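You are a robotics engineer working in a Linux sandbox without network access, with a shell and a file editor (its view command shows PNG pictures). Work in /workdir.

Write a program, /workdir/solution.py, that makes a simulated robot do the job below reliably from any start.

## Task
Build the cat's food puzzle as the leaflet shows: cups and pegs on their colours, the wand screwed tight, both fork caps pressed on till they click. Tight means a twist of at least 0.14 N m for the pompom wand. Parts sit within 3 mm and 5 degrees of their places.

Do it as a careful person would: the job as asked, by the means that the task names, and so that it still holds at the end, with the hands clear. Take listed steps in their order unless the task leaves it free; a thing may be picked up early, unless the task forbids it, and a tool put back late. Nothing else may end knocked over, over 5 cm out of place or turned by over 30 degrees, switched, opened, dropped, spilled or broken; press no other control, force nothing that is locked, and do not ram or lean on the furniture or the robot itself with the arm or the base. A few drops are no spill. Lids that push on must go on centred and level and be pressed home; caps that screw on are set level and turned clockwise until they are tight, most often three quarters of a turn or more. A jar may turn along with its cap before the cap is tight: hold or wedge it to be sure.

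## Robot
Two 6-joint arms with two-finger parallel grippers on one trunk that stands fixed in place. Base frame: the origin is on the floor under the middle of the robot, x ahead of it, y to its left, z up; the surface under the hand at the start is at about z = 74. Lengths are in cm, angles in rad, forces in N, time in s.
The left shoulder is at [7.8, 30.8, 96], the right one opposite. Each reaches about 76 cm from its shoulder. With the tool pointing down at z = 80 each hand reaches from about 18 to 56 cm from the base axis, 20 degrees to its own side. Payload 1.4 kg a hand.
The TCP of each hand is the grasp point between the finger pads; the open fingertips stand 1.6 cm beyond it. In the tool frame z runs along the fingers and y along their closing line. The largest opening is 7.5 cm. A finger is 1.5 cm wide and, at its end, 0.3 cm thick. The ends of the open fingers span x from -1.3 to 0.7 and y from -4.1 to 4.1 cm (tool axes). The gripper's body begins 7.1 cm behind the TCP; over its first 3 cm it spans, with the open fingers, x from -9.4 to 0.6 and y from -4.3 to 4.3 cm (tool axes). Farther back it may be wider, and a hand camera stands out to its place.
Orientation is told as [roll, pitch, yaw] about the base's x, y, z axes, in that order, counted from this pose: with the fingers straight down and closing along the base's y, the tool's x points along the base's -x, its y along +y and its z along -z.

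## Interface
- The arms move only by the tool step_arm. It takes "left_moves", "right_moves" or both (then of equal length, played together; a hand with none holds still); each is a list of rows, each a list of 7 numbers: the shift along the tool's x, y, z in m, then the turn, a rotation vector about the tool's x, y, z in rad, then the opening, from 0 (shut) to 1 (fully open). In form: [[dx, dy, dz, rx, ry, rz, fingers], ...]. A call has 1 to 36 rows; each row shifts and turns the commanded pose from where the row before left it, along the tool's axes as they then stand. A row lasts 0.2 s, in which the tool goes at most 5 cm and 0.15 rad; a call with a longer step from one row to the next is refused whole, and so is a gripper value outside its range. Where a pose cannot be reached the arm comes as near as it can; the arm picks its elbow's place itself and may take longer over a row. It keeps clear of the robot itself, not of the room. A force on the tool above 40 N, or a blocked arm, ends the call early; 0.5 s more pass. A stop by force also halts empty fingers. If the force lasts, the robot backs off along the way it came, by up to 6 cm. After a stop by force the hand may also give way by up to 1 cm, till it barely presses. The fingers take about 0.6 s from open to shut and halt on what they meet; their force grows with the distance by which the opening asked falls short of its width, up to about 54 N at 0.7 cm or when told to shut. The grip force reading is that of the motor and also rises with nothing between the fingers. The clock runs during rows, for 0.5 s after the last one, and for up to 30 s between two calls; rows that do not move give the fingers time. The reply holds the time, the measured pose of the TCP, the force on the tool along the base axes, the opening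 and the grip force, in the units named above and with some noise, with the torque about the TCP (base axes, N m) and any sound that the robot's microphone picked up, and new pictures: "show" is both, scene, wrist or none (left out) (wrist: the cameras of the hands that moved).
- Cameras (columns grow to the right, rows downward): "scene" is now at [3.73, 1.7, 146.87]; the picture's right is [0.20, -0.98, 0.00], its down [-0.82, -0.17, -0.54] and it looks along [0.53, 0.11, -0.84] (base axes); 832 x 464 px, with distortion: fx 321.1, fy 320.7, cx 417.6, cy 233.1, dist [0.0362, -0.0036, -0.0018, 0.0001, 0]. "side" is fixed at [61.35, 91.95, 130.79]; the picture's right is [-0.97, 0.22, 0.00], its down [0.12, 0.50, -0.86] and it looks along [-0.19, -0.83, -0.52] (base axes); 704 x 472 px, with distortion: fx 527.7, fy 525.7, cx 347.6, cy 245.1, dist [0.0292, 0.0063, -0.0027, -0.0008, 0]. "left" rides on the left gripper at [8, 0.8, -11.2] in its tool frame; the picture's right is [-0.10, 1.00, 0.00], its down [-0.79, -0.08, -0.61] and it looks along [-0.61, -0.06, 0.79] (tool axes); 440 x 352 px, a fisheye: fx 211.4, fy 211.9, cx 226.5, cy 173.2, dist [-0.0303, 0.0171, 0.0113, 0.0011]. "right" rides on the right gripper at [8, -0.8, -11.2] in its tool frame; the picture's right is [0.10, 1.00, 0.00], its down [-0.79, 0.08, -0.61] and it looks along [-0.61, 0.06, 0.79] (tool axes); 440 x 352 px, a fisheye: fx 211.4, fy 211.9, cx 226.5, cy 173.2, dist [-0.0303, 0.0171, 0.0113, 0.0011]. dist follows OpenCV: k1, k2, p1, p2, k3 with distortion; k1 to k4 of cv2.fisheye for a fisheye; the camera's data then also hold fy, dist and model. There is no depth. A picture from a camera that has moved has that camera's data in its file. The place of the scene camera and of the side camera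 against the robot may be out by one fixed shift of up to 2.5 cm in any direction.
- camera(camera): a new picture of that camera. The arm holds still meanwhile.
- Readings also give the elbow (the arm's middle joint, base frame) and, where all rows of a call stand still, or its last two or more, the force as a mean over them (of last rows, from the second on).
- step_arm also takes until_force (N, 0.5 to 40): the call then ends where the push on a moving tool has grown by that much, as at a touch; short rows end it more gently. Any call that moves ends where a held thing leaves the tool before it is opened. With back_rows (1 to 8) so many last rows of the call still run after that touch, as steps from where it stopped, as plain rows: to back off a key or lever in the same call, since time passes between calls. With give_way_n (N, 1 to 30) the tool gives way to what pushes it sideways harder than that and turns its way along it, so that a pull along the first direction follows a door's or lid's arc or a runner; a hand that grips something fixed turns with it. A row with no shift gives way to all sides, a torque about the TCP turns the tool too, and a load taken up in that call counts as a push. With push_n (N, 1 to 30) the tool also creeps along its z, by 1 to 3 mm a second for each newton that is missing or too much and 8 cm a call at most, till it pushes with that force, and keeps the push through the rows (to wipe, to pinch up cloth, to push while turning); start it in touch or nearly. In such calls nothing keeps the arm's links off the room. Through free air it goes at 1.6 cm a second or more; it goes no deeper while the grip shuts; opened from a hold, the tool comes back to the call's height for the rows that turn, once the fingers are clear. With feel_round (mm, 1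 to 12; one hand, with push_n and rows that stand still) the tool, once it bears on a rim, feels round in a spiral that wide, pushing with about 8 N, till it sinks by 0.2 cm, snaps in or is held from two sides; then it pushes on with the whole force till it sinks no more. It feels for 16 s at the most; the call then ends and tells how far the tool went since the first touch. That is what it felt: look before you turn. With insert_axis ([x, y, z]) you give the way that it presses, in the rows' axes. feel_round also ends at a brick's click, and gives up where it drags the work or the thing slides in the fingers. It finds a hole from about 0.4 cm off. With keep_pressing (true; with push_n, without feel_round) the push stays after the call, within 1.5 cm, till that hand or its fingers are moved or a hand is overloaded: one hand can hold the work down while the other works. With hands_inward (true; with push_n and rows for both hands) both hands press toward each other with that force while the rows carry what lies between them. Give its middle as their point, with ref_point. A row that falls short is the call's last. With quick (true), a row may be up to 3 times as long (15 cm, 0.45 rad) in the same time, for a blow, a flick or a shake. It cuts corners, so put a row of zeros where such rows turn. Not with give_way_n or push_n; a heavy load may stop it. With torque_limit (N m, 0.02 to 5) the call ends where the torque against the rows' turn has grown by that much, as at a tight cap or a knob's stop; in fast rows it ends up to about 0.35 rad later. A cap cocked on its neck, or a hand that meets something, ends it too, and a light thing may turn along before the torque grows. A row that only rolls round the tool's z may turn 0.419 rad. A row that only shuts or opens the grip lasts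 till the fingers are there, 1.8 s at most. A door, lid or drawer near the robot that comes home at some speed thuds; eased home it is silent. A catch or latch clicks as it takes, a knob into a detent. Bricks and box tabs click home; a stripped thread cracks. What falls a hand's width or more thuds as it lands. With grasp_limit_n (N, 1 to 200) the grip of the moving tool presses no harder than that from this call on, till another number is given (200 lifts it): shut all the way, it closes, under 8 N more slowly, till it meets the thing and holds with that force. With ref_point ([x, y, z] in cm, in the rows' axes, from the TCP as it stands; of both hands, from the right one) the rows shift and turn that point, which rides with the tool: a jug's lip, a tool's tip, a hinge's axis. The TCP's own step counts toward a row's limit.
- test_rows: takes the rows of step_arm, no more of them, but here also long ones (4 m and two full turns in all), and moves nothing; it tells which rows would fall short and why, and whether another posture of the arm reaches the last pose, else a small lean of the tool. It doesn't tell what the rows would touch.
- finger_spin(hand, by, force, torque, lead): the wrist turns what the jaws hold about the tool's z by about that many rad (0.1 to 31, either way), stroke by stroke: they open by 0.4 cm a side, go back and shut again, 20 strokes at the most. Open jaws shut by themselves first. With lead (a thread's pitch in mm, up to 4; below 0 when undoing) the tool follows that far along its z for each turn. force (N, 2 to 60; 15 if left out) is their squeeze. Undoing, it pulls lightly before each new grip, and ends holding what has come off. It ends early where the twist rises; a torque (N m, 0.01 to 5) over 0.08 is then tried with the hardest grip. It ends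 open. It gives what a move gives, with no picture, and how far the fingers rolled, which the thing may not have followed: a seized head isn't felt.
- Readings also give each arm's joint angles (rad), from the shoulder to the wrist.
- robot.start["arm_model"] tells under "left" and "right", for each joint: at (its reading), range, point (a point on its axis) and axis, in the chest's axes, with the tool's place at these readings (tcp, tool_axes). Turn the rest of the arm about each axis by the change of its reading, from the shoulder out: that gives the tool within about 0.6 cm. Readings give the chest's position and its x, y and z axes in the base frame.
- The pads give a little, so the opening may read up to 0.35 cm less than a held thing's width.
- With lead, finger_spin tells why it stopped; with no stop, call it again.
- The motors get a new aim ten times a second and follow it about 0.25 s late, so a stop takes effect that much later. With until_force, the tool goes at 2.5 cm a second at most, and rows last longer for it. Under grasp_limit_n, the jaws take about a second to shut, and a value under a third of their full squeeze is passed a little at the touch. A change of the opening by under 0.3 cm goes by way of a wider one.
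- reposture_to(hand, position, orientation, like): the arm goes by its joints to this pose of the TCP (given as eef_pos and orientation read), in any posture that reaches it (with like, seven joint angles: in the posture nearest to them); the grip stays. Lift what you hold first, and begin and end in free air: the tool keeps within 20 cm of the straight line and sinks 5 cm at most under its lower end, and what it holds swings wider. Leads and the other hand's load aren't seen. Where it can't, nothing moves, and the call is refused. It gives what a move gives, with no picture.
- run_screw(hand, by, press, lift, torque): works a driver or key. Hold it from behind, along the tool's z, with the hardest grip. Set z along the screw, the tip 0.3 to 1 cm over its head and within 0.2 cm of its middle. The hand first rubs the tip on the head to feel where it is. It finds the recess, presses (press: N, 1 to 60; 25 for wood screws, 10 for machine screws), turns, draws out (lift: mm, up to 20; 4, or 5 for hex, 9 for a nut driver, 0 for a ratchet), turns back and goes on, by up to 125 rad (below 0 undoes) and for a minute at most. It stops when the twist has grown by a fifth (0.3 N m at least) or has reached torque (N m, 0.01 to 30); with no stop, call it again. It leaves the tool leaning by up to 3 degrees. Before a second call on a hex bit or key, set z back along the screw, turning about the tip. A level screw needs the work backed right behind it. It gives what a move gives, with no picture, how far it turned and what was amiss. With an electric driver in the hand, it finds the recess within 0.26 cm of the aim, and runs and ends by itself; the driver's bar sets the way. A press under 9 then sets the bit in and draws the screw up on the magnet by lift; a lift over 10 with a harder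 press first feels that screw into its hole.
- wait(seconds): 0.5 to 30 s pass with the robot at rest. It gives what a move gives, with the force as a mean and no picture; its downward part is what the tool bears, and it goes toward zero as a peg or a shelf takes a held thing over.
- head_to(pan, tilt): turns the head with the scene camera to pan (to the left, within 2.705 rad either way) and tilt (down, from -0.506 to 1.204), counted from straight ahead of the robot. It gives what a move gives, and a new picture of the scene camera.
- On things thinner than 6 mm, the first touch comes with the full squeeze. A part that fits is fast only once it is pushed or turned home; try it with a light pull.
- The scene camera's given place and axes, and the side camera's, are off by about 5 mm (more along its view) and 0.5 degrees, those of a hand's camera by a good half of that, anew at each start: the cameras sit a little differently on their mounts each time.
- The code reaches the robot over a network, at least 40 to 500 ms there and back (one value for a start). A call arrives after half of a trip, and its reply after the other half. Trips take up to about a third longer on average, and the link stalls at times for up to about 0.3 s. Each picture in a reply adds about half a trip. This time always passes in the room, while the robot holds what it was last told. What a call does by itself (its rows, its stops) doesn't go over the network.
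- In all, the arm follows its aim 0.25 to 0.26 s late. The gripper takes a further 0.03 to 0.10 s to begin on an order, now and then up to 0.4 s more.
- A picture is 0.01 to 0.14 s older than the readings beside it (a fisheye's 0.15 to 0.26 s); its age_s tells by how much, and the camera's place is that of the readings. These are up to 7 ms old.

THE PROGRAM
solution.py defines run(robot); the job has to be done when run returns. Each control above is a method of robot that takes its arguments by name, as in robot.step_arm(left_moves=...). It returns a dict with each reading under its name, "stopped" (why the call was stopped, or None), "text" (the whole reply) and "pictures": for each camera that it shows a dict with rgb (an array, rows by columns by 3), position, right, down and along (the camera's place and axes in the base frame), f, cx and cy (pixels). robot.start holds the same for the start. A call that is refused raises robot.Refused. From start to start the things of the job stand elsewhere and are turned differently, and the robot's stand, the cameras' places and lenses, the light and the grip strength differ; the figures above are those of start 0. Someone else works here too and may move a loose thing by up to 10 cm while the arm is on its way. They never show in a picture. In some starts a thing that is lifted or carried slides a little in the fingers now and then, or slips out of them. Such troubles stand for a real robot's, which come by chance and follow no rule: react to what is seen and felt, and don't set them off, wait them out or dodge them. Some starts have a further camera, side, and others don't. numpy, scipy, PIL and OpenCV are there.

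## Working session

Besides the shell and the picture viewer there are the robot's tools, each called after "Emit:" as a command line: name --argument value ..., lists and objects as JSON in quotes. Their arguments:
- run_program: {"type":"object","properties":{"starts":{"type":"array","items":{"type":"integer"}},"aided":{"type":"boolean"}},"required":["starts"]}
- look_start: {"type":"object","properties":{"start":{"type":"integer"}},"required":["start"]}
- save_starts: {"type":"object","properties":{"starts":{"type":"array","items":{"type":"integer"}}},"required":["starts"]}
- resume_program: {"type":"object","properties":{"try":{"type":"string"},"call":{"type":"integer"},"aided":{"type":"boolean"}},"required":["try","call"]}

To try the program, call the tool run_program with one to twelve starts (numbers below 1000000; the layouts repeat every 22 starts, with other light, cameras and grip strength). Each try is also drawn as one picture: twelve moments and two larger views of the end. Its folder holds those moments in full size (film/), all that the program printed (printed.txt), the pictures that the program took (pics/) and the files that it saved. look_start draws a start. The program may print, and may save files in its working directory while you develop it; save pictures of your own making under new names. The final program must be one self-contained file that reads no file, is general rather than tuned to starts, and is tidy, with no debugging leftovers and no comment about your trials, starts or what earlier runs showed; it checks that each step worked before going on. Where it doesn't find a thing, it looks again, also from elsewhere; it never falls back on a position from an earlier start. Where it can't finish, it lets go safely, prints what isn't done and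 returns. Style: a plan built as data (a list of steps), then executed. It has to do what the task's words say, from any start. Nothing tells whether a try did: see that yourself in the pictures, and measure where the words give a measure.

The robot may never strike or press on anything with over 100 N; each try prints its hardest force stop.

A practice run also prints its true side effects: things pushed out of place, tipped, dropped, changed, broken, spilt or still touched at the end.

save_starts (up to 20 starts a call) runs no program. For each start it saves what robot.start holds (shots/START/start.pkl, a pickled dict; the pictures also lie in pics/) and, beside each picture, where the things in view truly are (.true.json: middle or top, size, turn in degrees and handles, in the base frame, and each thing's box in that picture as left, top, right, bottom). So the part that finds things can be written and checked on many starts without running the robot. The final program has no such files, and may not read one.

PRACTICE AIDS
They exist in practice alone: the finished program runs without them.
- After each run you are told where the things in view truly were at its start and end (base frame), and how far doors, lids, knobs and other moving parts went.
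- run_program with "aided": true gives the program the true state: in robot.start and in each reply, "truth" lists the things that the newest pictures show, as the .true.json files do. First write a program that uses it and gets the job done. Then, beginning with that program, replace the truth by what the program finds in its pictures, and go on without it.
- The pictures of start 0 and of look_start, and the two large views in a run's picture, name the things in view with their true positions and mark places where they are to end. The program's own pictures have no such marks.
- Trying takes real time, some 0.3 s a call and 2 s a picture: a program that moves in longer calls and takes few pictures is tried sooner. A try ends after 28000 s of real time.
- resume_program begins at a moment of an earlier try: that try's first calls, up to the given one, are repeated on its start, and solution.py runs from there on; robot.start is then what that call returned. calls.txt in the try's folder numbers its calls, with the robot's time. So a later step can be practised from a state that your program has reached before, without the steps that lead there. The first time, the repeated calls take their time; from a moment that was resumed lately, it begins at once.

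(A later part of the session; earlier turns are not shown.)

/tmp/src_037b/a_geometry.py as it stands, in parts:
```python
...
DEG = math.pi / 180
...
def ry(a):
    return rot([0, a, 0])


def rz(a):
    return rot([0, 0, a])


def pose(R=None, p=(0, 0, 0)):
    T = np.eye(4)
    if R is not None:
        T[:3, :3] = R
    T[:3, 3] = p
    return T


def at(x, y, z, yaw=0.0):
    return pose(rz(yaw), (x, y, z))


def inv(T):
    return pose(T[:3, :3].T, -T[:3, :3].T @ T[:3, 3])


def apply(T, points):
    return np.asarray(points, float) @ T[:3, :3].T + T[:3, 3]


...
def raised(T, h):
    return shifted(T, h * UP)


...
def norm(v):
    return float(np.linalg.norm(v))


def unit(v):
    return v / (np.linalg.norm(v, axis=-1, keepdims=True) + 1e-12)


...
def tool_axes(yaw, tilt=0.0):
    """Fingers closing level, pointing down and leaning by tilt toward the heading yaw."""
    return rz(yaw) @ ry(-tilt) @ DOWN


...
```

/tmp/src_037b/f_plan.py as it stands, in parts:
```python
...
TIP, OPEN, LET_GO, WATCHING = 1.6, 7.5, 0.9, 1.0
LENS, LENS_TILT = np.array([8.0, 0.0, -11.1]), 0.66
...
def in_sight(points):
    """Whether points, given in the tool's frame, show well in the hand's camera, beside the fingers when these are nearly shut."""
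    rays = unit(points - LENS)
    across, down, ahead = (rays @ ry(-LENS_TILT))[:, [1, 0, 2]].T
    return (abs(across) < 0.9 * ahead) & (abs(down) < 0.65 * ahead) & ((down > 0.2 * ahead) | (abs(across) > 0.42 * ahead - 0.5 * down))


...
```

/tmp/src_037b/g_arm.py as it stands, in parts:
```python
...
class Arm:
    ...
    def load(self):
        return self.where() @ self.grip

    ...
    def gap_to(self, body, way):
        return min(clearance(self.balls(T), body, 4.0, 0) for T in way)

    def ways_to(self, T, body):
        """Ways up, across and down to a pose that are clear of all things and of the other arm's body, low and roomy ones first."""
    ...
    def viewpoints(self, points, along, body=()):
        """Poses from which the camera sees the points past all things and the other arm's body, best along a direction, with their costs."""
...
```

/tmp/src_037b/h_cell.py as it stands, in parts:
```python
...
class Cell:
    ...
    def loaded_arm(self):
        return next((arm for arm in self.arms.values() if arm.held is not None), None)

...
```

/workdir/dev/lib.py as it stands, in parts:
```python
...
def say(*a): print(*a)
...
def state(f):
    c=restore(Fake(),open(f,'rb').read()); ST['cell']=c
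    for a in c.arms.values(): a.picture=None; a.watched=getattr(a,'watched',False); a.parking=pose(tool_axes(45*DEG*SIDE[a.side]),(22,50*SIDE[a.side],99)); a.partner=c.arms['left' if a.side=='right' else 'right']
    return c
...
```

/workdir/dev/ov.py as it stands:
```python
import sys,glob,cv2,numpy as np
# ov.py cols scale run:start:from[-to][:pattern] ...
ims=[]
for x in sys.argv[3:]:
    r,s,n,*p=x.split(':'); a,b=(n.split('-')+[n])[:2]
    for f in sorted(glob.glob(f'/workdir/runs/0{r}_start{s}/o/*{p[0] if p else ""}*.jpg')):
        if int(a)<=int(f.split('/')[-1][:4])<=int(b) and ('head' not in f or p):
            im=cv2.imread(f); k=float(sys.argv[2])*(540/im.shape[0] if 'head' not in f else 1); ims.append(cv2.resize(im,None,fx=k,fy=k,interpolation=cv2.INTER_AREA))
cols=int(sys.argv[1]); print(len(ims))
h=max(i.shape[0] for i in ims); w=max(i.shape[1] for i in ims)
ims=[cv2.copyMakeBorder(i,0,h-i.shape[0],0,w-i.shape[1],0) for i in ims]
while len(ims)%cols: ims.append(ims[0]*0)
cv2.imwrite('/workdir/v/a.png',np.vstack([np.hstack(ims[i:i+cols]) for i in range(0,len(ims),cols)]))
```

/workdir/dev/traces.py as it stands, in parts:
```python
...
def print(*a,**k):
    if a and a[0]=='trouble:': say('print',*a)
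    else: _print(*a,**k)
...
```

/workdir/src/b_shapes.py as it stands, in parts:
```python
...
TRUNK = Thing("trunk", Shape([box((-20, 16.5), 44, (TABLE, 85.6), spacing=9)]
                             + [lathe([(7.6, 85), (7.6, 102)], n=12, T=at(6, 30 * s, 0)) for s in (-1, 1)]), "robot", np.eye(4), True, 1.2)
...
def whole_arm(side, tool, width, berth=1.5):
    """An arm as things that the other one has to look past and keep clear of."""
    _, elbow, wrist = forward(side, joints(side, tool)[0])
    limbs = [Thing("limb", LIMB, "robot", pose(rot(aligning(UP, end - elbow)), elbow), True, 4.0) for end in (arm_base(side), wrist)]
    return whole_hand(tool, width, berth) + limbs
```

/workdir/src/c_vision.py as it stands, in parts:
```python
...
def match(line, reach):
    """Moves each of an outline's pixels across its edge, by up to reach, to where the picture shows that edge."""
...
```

```bash
cd /workdir && cat > /tmp/a.py <<'E'
exec(open('/workdir/dev/lib.py').read())
import re
@functools.cache
def wp2():
    poses = []
    for slope, far, aside, tilt, roll in np.random.default_rng(0).uniform((0.3, 14, -1.1, -0.2, -0.6), (1.25, 42, 1.1, 1.5, 0.6), (2200, 5)):
        R = tool_axes(aside, tilt) @ rz(roll)
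        T = pose(R, -far * ry(slope)[:, 0] - R @ LENS)
        if in_sight(inv(T)[None, :3, 3])[0]:
            poses.append(T)
    return np.array([at(0, 0, 0, bearing * DEG) @ T for bearing in range(0, 360, 20) for T in poses])
watching_poses=wp2
for s in (66,69,70,77,79,81,82,83,84,85,86,87):
    L=open('runs/037_start%d/say.txt'%s).read().split('\n'); last=-99
    for l in L:
        m=re.match(r'\s*(\d+) .*ask_to_watch NONE',l)
        if not m: continue
        n=int(m[1])
        if n-last<45: last=n; continue
        last=n
        fs=[f for f in sorted(glob.glob('runs/037_start%d/lk/*.pkl'%s)) if n<int(f[-8:-4])<n+4]
        if not fs: continue
        c=state(fs[0]); a=c.loaded_arm(); w=c.world; wi=a.partner
        P=raised(a.load(),-2.5); corners=a.held.shape.corners
        points = apply(P, corners[np.random.default_rng(0).permutation(len(corners))[:10]])
        tools = [raised(P @ inv(a.grip), lift) for lift in (-1, 5)]
        body=[t for T in tools for t in whole_arm(a.side, T, a.width + LET_GO)]
        t0=time.time(); along=unit(tools[0][:3, 1] * (1, 1, 0))
        r=list(itertools.islice(wi.viewpoints(points,along,body),3)); t1=time.time()-t0
        out=''
        for cost,T in r:
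            e=apply(T,LENS)-points.mean(0); way=next(wi.ways_to(T,a.body()),None)
            out+=' | c%.0f far %.0f along %.2f up %.2f way %s'%(cost,norm(e),abs(unit(e)@along),unit(e)[2],way and '%.1f'%wi.gap_to(a.body()+[TRUNK],way))
        print(s,n,a.held.kind,a.side[0],'%.1fs'%t1,out)
E
python3 /tmp/a.py
```

```text
66 256 drum l 1.2s  | c41 far 33 along 0.93 up 0.31 way 3.2 | c41 far 34 along 0.93 up 0.32 way 1.7 | c42 far 32 along 0.89 up 0.43 way 1.5
69 205 fork r 0.9s  | c60 far 34 along 0.47 up 0.31 way 2.2 | c64 far 33 along 0.17 up 0.30 way 3.9 | c64 far 33 along 0.16 up 0.30 way 2.7
69 285 cap l 0.3s  | c45 far 28 along 0.73 up 0.35 way 1.8 | c47 far 28 along 0.90 up 0.31 way 0.9 | c48 far 29 along 0.71 up 0.40 way 1.4
70 386 cap l 0.4s  | c41 far 22 along 0.69 up 0.47 way 2.2 | c41 far 25 along 0.90 up 0.30 way 2.8 | c41 far 23 along 0.71 up 0.42 way 3.5
70 715 cup l 0.7s  | c49 far 31 along 0.73 up 0.38 way None | c50 far 31 along 0.70 up 0.44 way -0.7 | c52 far 38 along 0.90 up 0.30 way 1.8
70 851 lid l 0.7s  | c48 far 29 along 0.85 up 0.44 way 0.2 | c49 far 28 along 0.85 up 0.45 way 1.3 | c50 far 27 along 0.75 up 0.59 way 0.3
77 188 fork r 0.8s  | c60 far 34 along 0.47 up 0.31 way 2.3 | c64 far 33 along 0.17 up 0.30 way 1.6 | c64 far 33 along 0.16 up 0.30 way 2.7
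77 286 drum l 0.3s  | c49 far 39 along 0.93 up 0.30 way 4.0 | c51 far 42 along 0.94 up 0.31 way 2.7 | c52 far 42 along 0.93 up 0.31 way 4.0
79 293 short peg r 0.9s  | c67 far 33 along 0.13 up 0.30 way 2.2 | c71 far 35 along 0.13 up 0.30 way 1.8 | c74 far 40 along 0.13 up 0.40 way 4.0
81 229 cap r 0.2s  | c41 far 20 along 0.63 up 0.38 way 1.9 | c42 far 25 along 0.85 up 0.30 way 3.9 | c43 far 24 along 0.83 up 0.35 way 2.4
81 342 short peg r 0.6s  | c69 far 35 along 0.06 up 0.30 way 2.2 | c70 far 37 along 0.06 up 0.34 way 1.9 | c71 far 38 along 0.06 up 0.38 way 2.4
82 534 cup l 0.7s  | c51 far 31 along 0.85 up 0.38 way 1.5 | c51 far 31 along 0.74 up 0.38 way None | c51 far 34 along 0.69 up 0.30 way 3.4
83 195 cap l 0.3s  | c41 far 24 along 0.77 up 0.35 way 4.0 | c41 far 25 along 0.76 up 0.36 way 4.0 | c42 far 25 along 0.75 up 0.40 way 2.3
83 245 short peg r 1.0s  | c60 far 33 along 0.09 up 0.36 way 3.4 | c62 far 34 along 0.09 up 0.32 way 1.1 | c63 far 35 along 0.09 up 0.37 way 2.4
83 440 cup l 0.3s  | c45 far 27 along 0.65 up 0.36 way 0.3 | c46 far 28 along 0.65 up 0.35 way -0.4 | c47 far 27 along 0.84 up 0.36 way 0.8
84 591 fence r 0.9s  | c44 far 31 along 0.84 up 0.45 way -0.1 | c45 far 31 along 0.84 up 0.44 way 1.2 | c46 far 32 along 0.91 up 0.42 way None
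85 286 cap l 0.7s  | c40 far 22 along 0.80 up 0.47 way 2.3 | c41 far 23 along 0.82 up 0.42 way 3.3 | c41 far 24 along 0.85 up 0.35 way 4.0
85 579 cup l 0.9s  | c49 far 32 along 0.85 up 0.34 way 2.1 | c50 far 33 along 0.86 up 0.31 way 3.5 | c51 far 34 along 0.86 up 0.32 way 2.3
86 217 fork r 0.3s  | c60 far 32 along 0.49 up 0.34 way -0.5 | c61 far 33 along 0.49 up 0.30 way 2.3 | c61 far 33 along 0.49 up 0.31 way 1.2
86 667 cup l 0.4s  | c53 far 34 along 0.72 up 0.32 way -0.3 | c55 far 37 along 0.72 up 0.34 way 2.2 | c56 far 38 along 0.73 up 0.30 way 0.7
87 149 fork r 0.6s  | c57 far 28 along 0.47 up 0.35 way 2.0 | c58 far 34 along 0.73 up 0.31 way 4.0 | c59 far 34 along 0.73 up 0.30 way 4.0
```

```bash
cd /workdir && W=220 ./lf 037_start85 283 288 | head -20;  W=220 ./lf 037_start83 192 197 | head; W=220 ./lf 037_start69 283 287 | head; cat dev/hook.py | head -80
```

```text
 283 = ask_to_watch far 25 along 0.91 cpu 2.9
 283 = look r good 362 bias [-0.0 -0.1 -0.1]d [0.4 -0.6 0.4]mm
 284 = look l good 379 bias [0.0 0.0 -0.1]d [-0.5 -0.3 -0.0]mm
 284 = look_at_load 44/46 18/19 moved [0.0 0.7 -0.1]d [-6.9 0.7 2.9]mm
 284 clip_on tilt 31 view 0.93 -0.06 room 16.1 gap 0.2
 284 hook_in pull [-1. -1.]
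 286 = ask_to_watch NONE
 287 = look l good 395 bias [-0.0 0.0 -0.1]d [-0.8 -0.7 0.2]mm
 287 = look_at_load 44/46 moved [0.1 -0.0 0.0]d [0.6 -0.0 -0.5]mm
 192 mv lag [-1.9 -1.5 -0.55] F [-1.1 -0.5 0.6] Tq [0.03 0.02 0.0] w 4.08 57.7 
 193 picked lag [-1.44 -0.8 1.5 ] F [-1.3 -0.6 -0.7] Tq [0.02 -0.01 -0.02] w 4.08 58.0 
 193 clip_on tilt 37 view -0.96 0.06 room 7.0 gap 0.2
 193 hook_in pull [1. 1.]
 195 = ask_to_watch NONE
 196 = look l good 150 bias [0.1 0.0 -0.1]d [-0.5 -0.2 -0.1]mm
 196 = look_at_load 33/44 moved [0.5 -2.2 0.1]d [3.2 0.5 0.9]mm
 283 picked lag [-0.14 1.74 0.7 ] F [0.0 -0.7 -1.1] Tq [0.01 -0.05 0.0] w 4.11 55.3 
 283 clip_on tilt 10 view 0.73 -0.06 room 5.9 gap 0.2
 283 hook_in pull [1. 1.]
 285 = ask_to_watch NONE
 286 = look l good 287 bias [0.0 0.0 0.1]d [0.0 0.7 -0.0]mm
 286 = look_at_load 43/45 moved [-0.5 -0.1 0.1]d [0.2 -0.5 -0.7]mm
# ======== DEV HOOK
import pickle,time,base64,zlib,traceback,os,io
np.set_printoptions(precision=2,suppress=True,linewidth=200)
G_=globals(); ST={'n':0,'t':0,'depth':0,'cpu':time.process_time(),'wall':time.time()}; BLOB=None; ONLY=None; CAP=4800
ROBOT=[*FINGERS.values(),*KNUCKLES.values(),PALM,WRIST,LIMB]
def say(*a):
    with open('say.txt','a') as f: print('%4d %4.0fs'%(ST['n'],ST['t']),' '*ST['depth'],*a,file=f)
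def tw(t): return '[%s]d [%s]mm'%(' '.join('%.1f'%x for x in t[:3]/DEG),' '.join('%.1f'%x for x in t[3:]*10))
def ps(T): return 'None' if T is None else '(%.1f %.1f %.1f y%.0f l%.0f)'%(*T[:3,3],heading(T)/DEG,math.acos(np.clip(T[2,2],-1,1))/DEG)
class Spy:
    def __init__(s,robot): s.r=robot; s.start=robot.start; s.Refused=robot.Refused
    def __getattr__(s,name):
        def call(**kw):
            if time.time()-ST['wall']>CAP: raise TimeoutError('wall cap')
            try: r=getattr(s.r,name)(**kw)
            except s.Refused as e: say('REFUSED',name,e); raise
            ST['n']+=1; ST['t']=r.get('time_s',ST['t'])
            odd=[l for l in r.get('text','').split('\n') if l and not any(k in l for k in ('time_s','_eef_pos','_orientation','_force:','mean force','_wrist_torque','_grip_width','_joint angles','_elbow','joints allow','chest ','head pan','stops so far','every row is'))]
            if odd: say('~',name,*[o[:230] for o in odd])
            return r
        return call
def draw(view,things,centre,r=70,scale=3,among=None):
    im=cv2.resize(view.rgb,None,fx=scale,fy=scale,interpolation=cv2.INTER_CUBIC)
    for t in things:
        if t.T is None: continue
        l=match(outline(view,t,among or things),2)
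        if not len(l.points): continue
        for p,o in zip(view.project(apply(t.T,l.points)),l.agreeing()): cv2.circle(im,(int(round(((p[0]+.5)*scale-.5)*8)),int(round(((p[1]+.5)*scale-.5)*8))),8,(0,255,0) if o else (255,0,255),-1,cv2.LINE_AA,3)
    if r:
        im=cv2.copyMakeBorder(im,900,900,900,900,0); x,y=(np.clip(view.project(centre),0,view.size)*scale+900).astype(int); im=im[y-r*scale:y+r*scale,x-r*scale:x+r*scale]
    return np.ascontiguousarray(im[::-1,::-1] if view.fisheye else im)
def overlay(views,things,centre,name,r=70,scale=3):
    name='%04d_%s'%(ST['n'],name.replace(' ','_'))
    im=np.hstack([draw(v,things,centre,r,scale,ST['cell'].world.things()) for v in views])
    cv2.putText(im,name,(3,14),0,0.5,(255,255,0)); os.makedirs('o',exist_ok=True); cv2.imwrite('o/%s.jpg'%name,im[...,::-1])
def status(arm,tag=''):
    r=arm.reply; s=arm.side
    say(tag,'lag',arm.lag()*10,'F',r[s+'_force'],'Tq',r[s+'_wrist_torque'],'w',arm.width,r[s+'_finger_force'],'STOP' if r['stopped'] else '')
def consts():
    C={('c',k):v for k,v in G_.items() if isinstance(v,type) and k in('Cell','World','Arm','Thing','Seat','Leg','Grasp','Place','Hook','Meeting')}
    C.update({('s',k):v for k,v in SHAPES.items()}); C.update({('g',k,i):g for k,v in GRASPS.items() for i,g in enumerate(v)})
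    C.update({('r',k,i):g for k,v in RESCUES.items() for i,g in enumerate(v)})
    C.update({('p',i,j):p for i,s in enumerate(PLAN) for j,p in enumerate(s.places)}); return C
def dump(cell,name):
    C={id(v):k for k,v in consts().items()}; C[id(cell.robot)]=('robot',)
    for a in cell.arms.values(): C[id(a.reply)]=('reply',)
    for a in cell.arms.values():
        if a.picture is not None: C[id(a.picture)]=('none',)
    class P(pickle.Pickler):
        def persistent_id(s,o): return C.get(id(o))
    os.makedirs(name,exist_ok=True)
    with open(name+'/%04d.pkl'%ST['n'],'wb') as f: P(f).dump((ST['n'],cell))
def restore(robot,blob):
    C=consts(); C['robot',]=robot; C['reply',]=robot.start; C['none',]=None
    class U(pickle.Unpickler):
        def persistent_load(s,k): return C.get(k)
    ST['n'],cell=U(io.BytesIO(blob)).load(); return cell
def trace(name,before=None,after=None,owner=None):
    f=G_[name] if owner is None else getattr(owner,name)
    def g(*a,**k):
        if before: 
            m=before(*a,**k)
            if m is not None: say(name,m)
        ST['depth']+=1
        try: r=f(*a,**k)
        finally: ST['depth']-=1
        if after:
            m=after(r,*a,**k)
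            if m is not None: say('=',name,m)
        return r
    if owner is None:
        G_[name]=g
        for s in PLAN:
            if s.fasten is f: s.fasten=g
    else: setattr(owner,name,g)
def gname(g): 
    k,i=next(((k,v.index(g)) for k,v in [*GRASPS.items(),*RESCUES.items()] if g in v),(0,-1)); return 'g%d t%.0f w%.1f'%(i,math.acos(-g.G[2,2])/DEG,g.width)
def sname(s): return '%s%s'%('table' if s.carrier is None else s.carrier.kind,ps(s.local))
def layout(w): return '\n'.join('      %s %s %s %s'%(t.kind,t.colour,ps(t.T),'F' if t.fitted else '' if t.carrier is None else t.carrier.kind) for t in [w.board,w.holder,w.leaflet]+w.parts)
```

```bash
cd /workdir && W=170 ./lf 037_start82 522 556 'look [lr]' | head -40; W=170 ./lf 037_start82 586 704 'look [lr]| dn | bear|find_stand|^ +[a-z]' | head -70
```

```text
 522 = still_there True 0.62 off [-1.2 -0.0 -0.5]d [0.1 -2.0 -1.8]mm
 522 carry_out ======== cups
 522 = next_carry red cup at (44.7 30.7 74.0 y0 l0) left g2 t0 w4.1 -> board(-12.2 -6.6 1.2 y0 l0) 
 522 pick cup
 525 = spot 0.80 moved [0.0 0.0 0.0]d [-4.5 6.8 -1.2]mm
 529 = reach_in miss [-0.2 -0.0 -0.2]d [-0.5 0.8 0.0]mm
 531 mv lag [2.56 -1.82 -0.49] F [0.9 -0.6 1.3] Tq [-0.02 -0.03 0.05] w 4.01 24.1 
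 532 picked lag [1.65 -1.08 -0.17] F [1.6 0.2 -0.7] Tq [0.01 -0.05 0.01] w 4.01 24.5 
 532 press_in tilt 0 view 0.43 -0.44 room 10.5 gap 0.4
 534 = ask_to_watch NONE
 535 = look_at_load 22/44 moved [3.7 3.0 0.1]d [-3.1 4.9 5.7]mm
 535 set_down tilt 5 view 0.65 -0.18 room 11.2 gap 1.0
 537 = look_at_load 34/41 moved [-0.2 -3.5 -0.4]d [3.1 -0.4 -1.5]mm
 538 = hover [-0.3 -0.1 0.2]d [0.5 -1.0 4.2]mm
 539 bear [0.0 0.5 0.1]d [0.0 -1.0 1.5]mm lag [1.3 -1.07 -2.14] F [-1.8 0.0 3.6] Tq [-0.01 0.04 -0.04] w 4.01 23.9 
 540 bear [-0.0 0.3 0.1]d [0.0 -0.7 1.0]mm lag [0.82 -1.33 -4.25] F [3.1 -0.1 9.9] Tq [-0.03 0.12 0.02] w 4.0 24.3 
 540 let_go 
 543 = still_there True 0.91 off [0.0 -0.4 -0.4]d [2.3 -1.5 0.3]mm
 543 = next_carry red cup at (44.8 24.1 74.0 y-10 l0) left g2 t0 w4.1 -> board(-12.2 -6.6 1.2 y0 l0) 
 543 pick cup
 544 = spot 0.89 moved [0.0 0.0 0.0]d [2.7 -2.3 -1.1]mm
 549 = reach_in miss [0.1 -0.0 -0.0]d [0.2 -0.3 -0.2]mm
 553 mv lag [1.19 -2.26 -0.99] F [0.9 0.1 1.3] Tq [-0.01 0.0 -0.02] w 4.0 24.1 
 554 picked lag [1.27 -2.74 -0.16] F [0.4 0.4 -0.4] Tq [0.03 -0.03 0.04] w 4.0 24.2 
 554 press_in tilt 0 view 0.43 -0.44 room 10.4 gap 0.5
 555 = ask_to_watch NONE
 556 = look_at_load 22/42 moved [1.0 0.7 0.2]d [-0.3 0.2 0.6]mm
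 588 ~ step_arm stopped in row 1 (left hand): the held thing left the tool; the commanded pose is now the measured one
 588 = ask_to_watch NONE
 589 recover !!!! Trouble: the cup slipped out of the fingers
 589 print trouble: the cup slipped out of the fingers
 591 search cup
 591 examine [30.43 2.51 77.6 ]
 595 = find_fallen cpu 5
 595 = find_mouth (31.4 1.7 75.8 y-122 l21)
 595 = examine 0.69 (31.4 1.7 75.8 y-122 l21)
 595 = search (31.4 1.7 75.8 y-122 l21)
 595 = find_missing 
 595 = next_carry red cup at (31.4 1.7 75.8 y-122 l21) right g2 t0 w4.1 -> board(-12.2 -6.6 1.2 y0 l0) 
 595 pick cup
 597 = spot 0.72 moved [0.0 0.0 5.0]d [-0.4 4.8 -2.6]mm
 599 = reach_in miss [0.1 0.0 0.0]d [0.1 -0.3 -0.4]mm
 601 mv lag [0.92 -1.18 0.1 ] F [0.1 1.4 0.2] Tq [0.03 0.02 -0.01] w 4.1 24.3 
 602 picked lag [0.69 1.22 1.67] F [0.0 -0.2 -1.2] Tq [-0.01 0.0 -0.03] w 4.02 24.9 
 602 press_in tilt 0 view 0.43 0.43 room 8.7 gap 0.3
 605 = ask_to_watch far 25 along 0.46 cpu 1.1
 606 = look_at_load 29/48 14/35 moved [-1.9 2.7 -0.1]d [-6.0 -3.0 -4.4]mm
 606 press_in tilt 3 view 0.27 0.59 room 9.1 gap 0.7
 612 = ask_to_watch far 30 along 0.77 cpu 8.2
 613 = look_at_load 29/50 26/32 moved [-0.2 1.0 0.1]d [-0.3 0.4 -0.1]mm
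 616 = look_at_load 23/52 19/32 moved [-1.9 1.9 -0.4]d [-1.1 -0.7 -4.5]mm
 619 = hover [0.2 -0.0 -0.0]d [-0.3 0.1 15.7]mm
 624 = sink_straight [-0.0 -0.2 -0.1]d [-0.2 0.3 1.3]mm F-1
 628 = look_at_load 23/34 9/14 moved [18.6 -18.0 1.0]d [6.2 5.6 6.5]mm
 628 = sits_home False [21.8 -13.5 0.9]d [4.2 6.8 -0.1]mm
 634 ~ step_arm stopped in row 20 (right hand): the force on the tool passed its limit at 58 N (the readings are from after the stop); the commanded pose is now the measu
 634 recover !!!! Trouble: the arm was stopped on its way
 634 print trouble: the arm was stopped on its way
 635 set_down tilt 20 view 0.31 -0.05 room 8.5 gap 1.5
 638 = look_at_load 9/36 moved [-0.2 -0.8 -0.3]d [-1.6 -0.2 0.8]mm
 639 = hover [0.3 0.1 -0.2]d [-0.6 1.7 4.8]mm
 640 let_go 
 643 = still_there True 0.61 off [-3.5 -1.4 -0.4]d [-6.8 1.8 -3.0]mm
 646 = find_base board 0.60 (44.8 5.8 74.0 y-15 l0)
 646 = find_missing 
 646 = next_carry red cup at (30.1 -38.5 74.0 y180 l0) right g3 t10 w4.1 -> board(-12.2 -6.6 1.2 y0 l0) 
 646 pick cup
 648 = spot 0.83 moved [0.0 0.0 0.0]d [-9.3 2.7 0.6]mm
 651 = reach_in miss [0.1 0.1 -0.2]d [-0.1 0.4 -0.1]mm
 653 mv lag [-0.24 -0.7 -0.41] F [-0.3 -1.0 0.2] Tq [0.04 -0.03 0.0] w 3.98 23.7 
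 654 picked lag [0.14 -0.77 0.37] F [-0.4 0.8 -0.7] Tq [-0.01 0.0 0.0] w 3.98 24.2 
 654 press_in tilt 10 view 0.20 0.71 room 11.7 gap 0.3
 657 = ask_to_watch far 31 along 0.80 cpu 1.1
 658 = look_at_load 29/44 30/33 moved [0.0 0.3 -0.1]d [0.7 2.2 -1.7]mm
 661 = look_at_load 22/43 22/31 moved [-2.0 1.2 0.3]d [-0.5 -0.9 -0.4]mm
 663 = hover [-0.2 0.1 0.1]d [0.3 -0.2 15.9]mm
 668 = sink_straight [-0.0 0.2 -0.1]d [-0.6 -0.2 1.0]mm F-0
 669 = sits_home True [-0.1 0.2 -0.0]d [-2.5 -0.5 -2.4]mm
 669 let_go 
 673 = still_there True 0.64 off [2.3 0.4 2.1]d [0.2 1.3 -2.0]mm
 673 = next_carry yellow cup at (32.6 25.5 74.0 y-7 l0) left g2 t0 w4.1 -> board(-6.2 -6.6 1.2 y0 l0) 
 673 pick cup
 675 = spot 0.66 moved [0.0 0.0 0.0]d [-4.5 7.1 -2.4]mm
 677 = reach_in miss [-0.2 0.1 -0.1]d [-0.8 0.3 -0.2]mm
 679 mv lag [4.05 -4.08 -0.57] F [0.0 -0.9 2.0] Tq [0.02 -0.01 -0.03] w 4.02 24.4 
 680 picked lag [4.27 -3.18 1.29] F [0.5 -0.1 -1.0] Tq [-0.04 0.03 -0.01] w 4.02 24.4 
 680 press_in tilt 0 view 0.50 -0.36 room 6.2 gap 0.4
 684 = ask_to_watch far 26 along 0.72 cpu 0.9
 685 = look_at_load 9/39 32/33 moved [-0.2 -0.6 -0.3]d [0.6 -0.0 -3.5]mm
 688 = look_at_load 15/40 25/30 moved [0.1 0.5 0.4]d [-0.2 0.2 0.3]mm
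 688 = hover [0.2 0.7 0.1]d [0.1 -0.0 14.7]mm
 693 = sink_straight [0.0 0.1 0.1]d [-0.3 0.0 -1.3]mm F0
 694 = sits_home True [0.0 0.1 0.1]d [-0.6 0.4 -3.2]mm
 694 let_go 
 698 = still_there True 0.60 off [3.5 -2.0 -1.3]d [-0.3 0.4 -3.3]mm
 698 = next_carry blue cup at (46.8 63.7 74.0 y0 l0) left g4 t20 w4.1 -> board(-0.2 -6.6 1.2 y0 l0) 
 698 pick cup
```

```bash
cd /workdir && W=250 ./lf 037_start82 624 634 | head -24; W=250 ./lf 037_start82 698 704 'find_stand|^ +[a-z]' | head; python3 dev/ov.py 3 0.55 37:82:535-535 37:82:606-628:load 37:82:685-685
```

```text
 624 dn [-0.0 -0.2 -0.1]d [-0.2 0.3 1.3]mm lag [0.54 -0.52 -0.04] F [0.5 -0.2 -1.0] Tq [-0.02 0.01 0.0] w 4.02 24.3 
 624 = sink_straight [-0.0 -0.2 -0.1]d [-0.2 0.3 1.3]mm F-1
 625 bear [-0.3 -0.2 0.1]d [-0.7 0.0 -5.1]mm lag [0.7 -1. 0.51] F [-1.9 -1.3 0.2] Tq [-0.01 -0.01 0.02] w 4.02 24.1 
 626 bear [-0.3 -0.2 0.0]d [-0.3 -0.8 -6.9]mm lag [-0.06 -0.21 -4.03] F [2.7 0.5 9.6] Tq [0.03 0.15 0.02] w 4.02 24.2 
 627 = look l good 72 bias [0.3 0.1 -0.4]d [-1.8 -0.1 -1.2]mm
 628 = look r good 157 bias [-0.2 -0.1 -0.1]d [1.4 -0.8 -0.6]mm
 628 = look_at_load 23/34 9/14 moved [18.6 -18.0 1.0]d [6.2 5.6 6.5]mm
 628 = sits_home False [21.8 -13.5 0.9]d [4.2 6.8 -0.1]mm
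 634 ~ step_arm stopped in row 20 (right hand): the force on the tool passed its limit at 58 N (the readings are from after the stop); the commanded pose is now the measured one
 634 recover !!!! Trouble: the arm was stopped on its way
 634 print trouble: the arm was stopped on its way
 698 = look r good 149 bias [-0.1 -0.1 -0.2]d [1.0 -0.9 -0.4]mm
 698 = look l good 216 bias [0.3 0.1 0.0]d [0.1 1.6 -1.8]mm
 698 = still_there True 0.60 off [3.5 -2.0 -1.3]d [-0.3 0.4 -3.3]mm
 698 = next_carry blue cup at (46.8 63.7 74.0 y0 l0) left g4 t20 w4.1 -> board(-0.2 -6.6 1.2 y0 l0) 
 698 pick cup
 700 ~ step_arm stopped in row 31 (left hand): the force on the tool passed its limit at 40 N (the readings are from after the stop); the commanded pose is now the measured one
 700 recover !!!! Trouble: the arm was stopped on its way
 700 print trouble: the arm was stopped on its way
 703 = find_missing 
 703 = next_carry blue cup at (46.8 63.7 74.0 y0 l0) left g5 t30 w4.1 -> board(-0.2 -6.6 1.2 y0 l0) 
6
```

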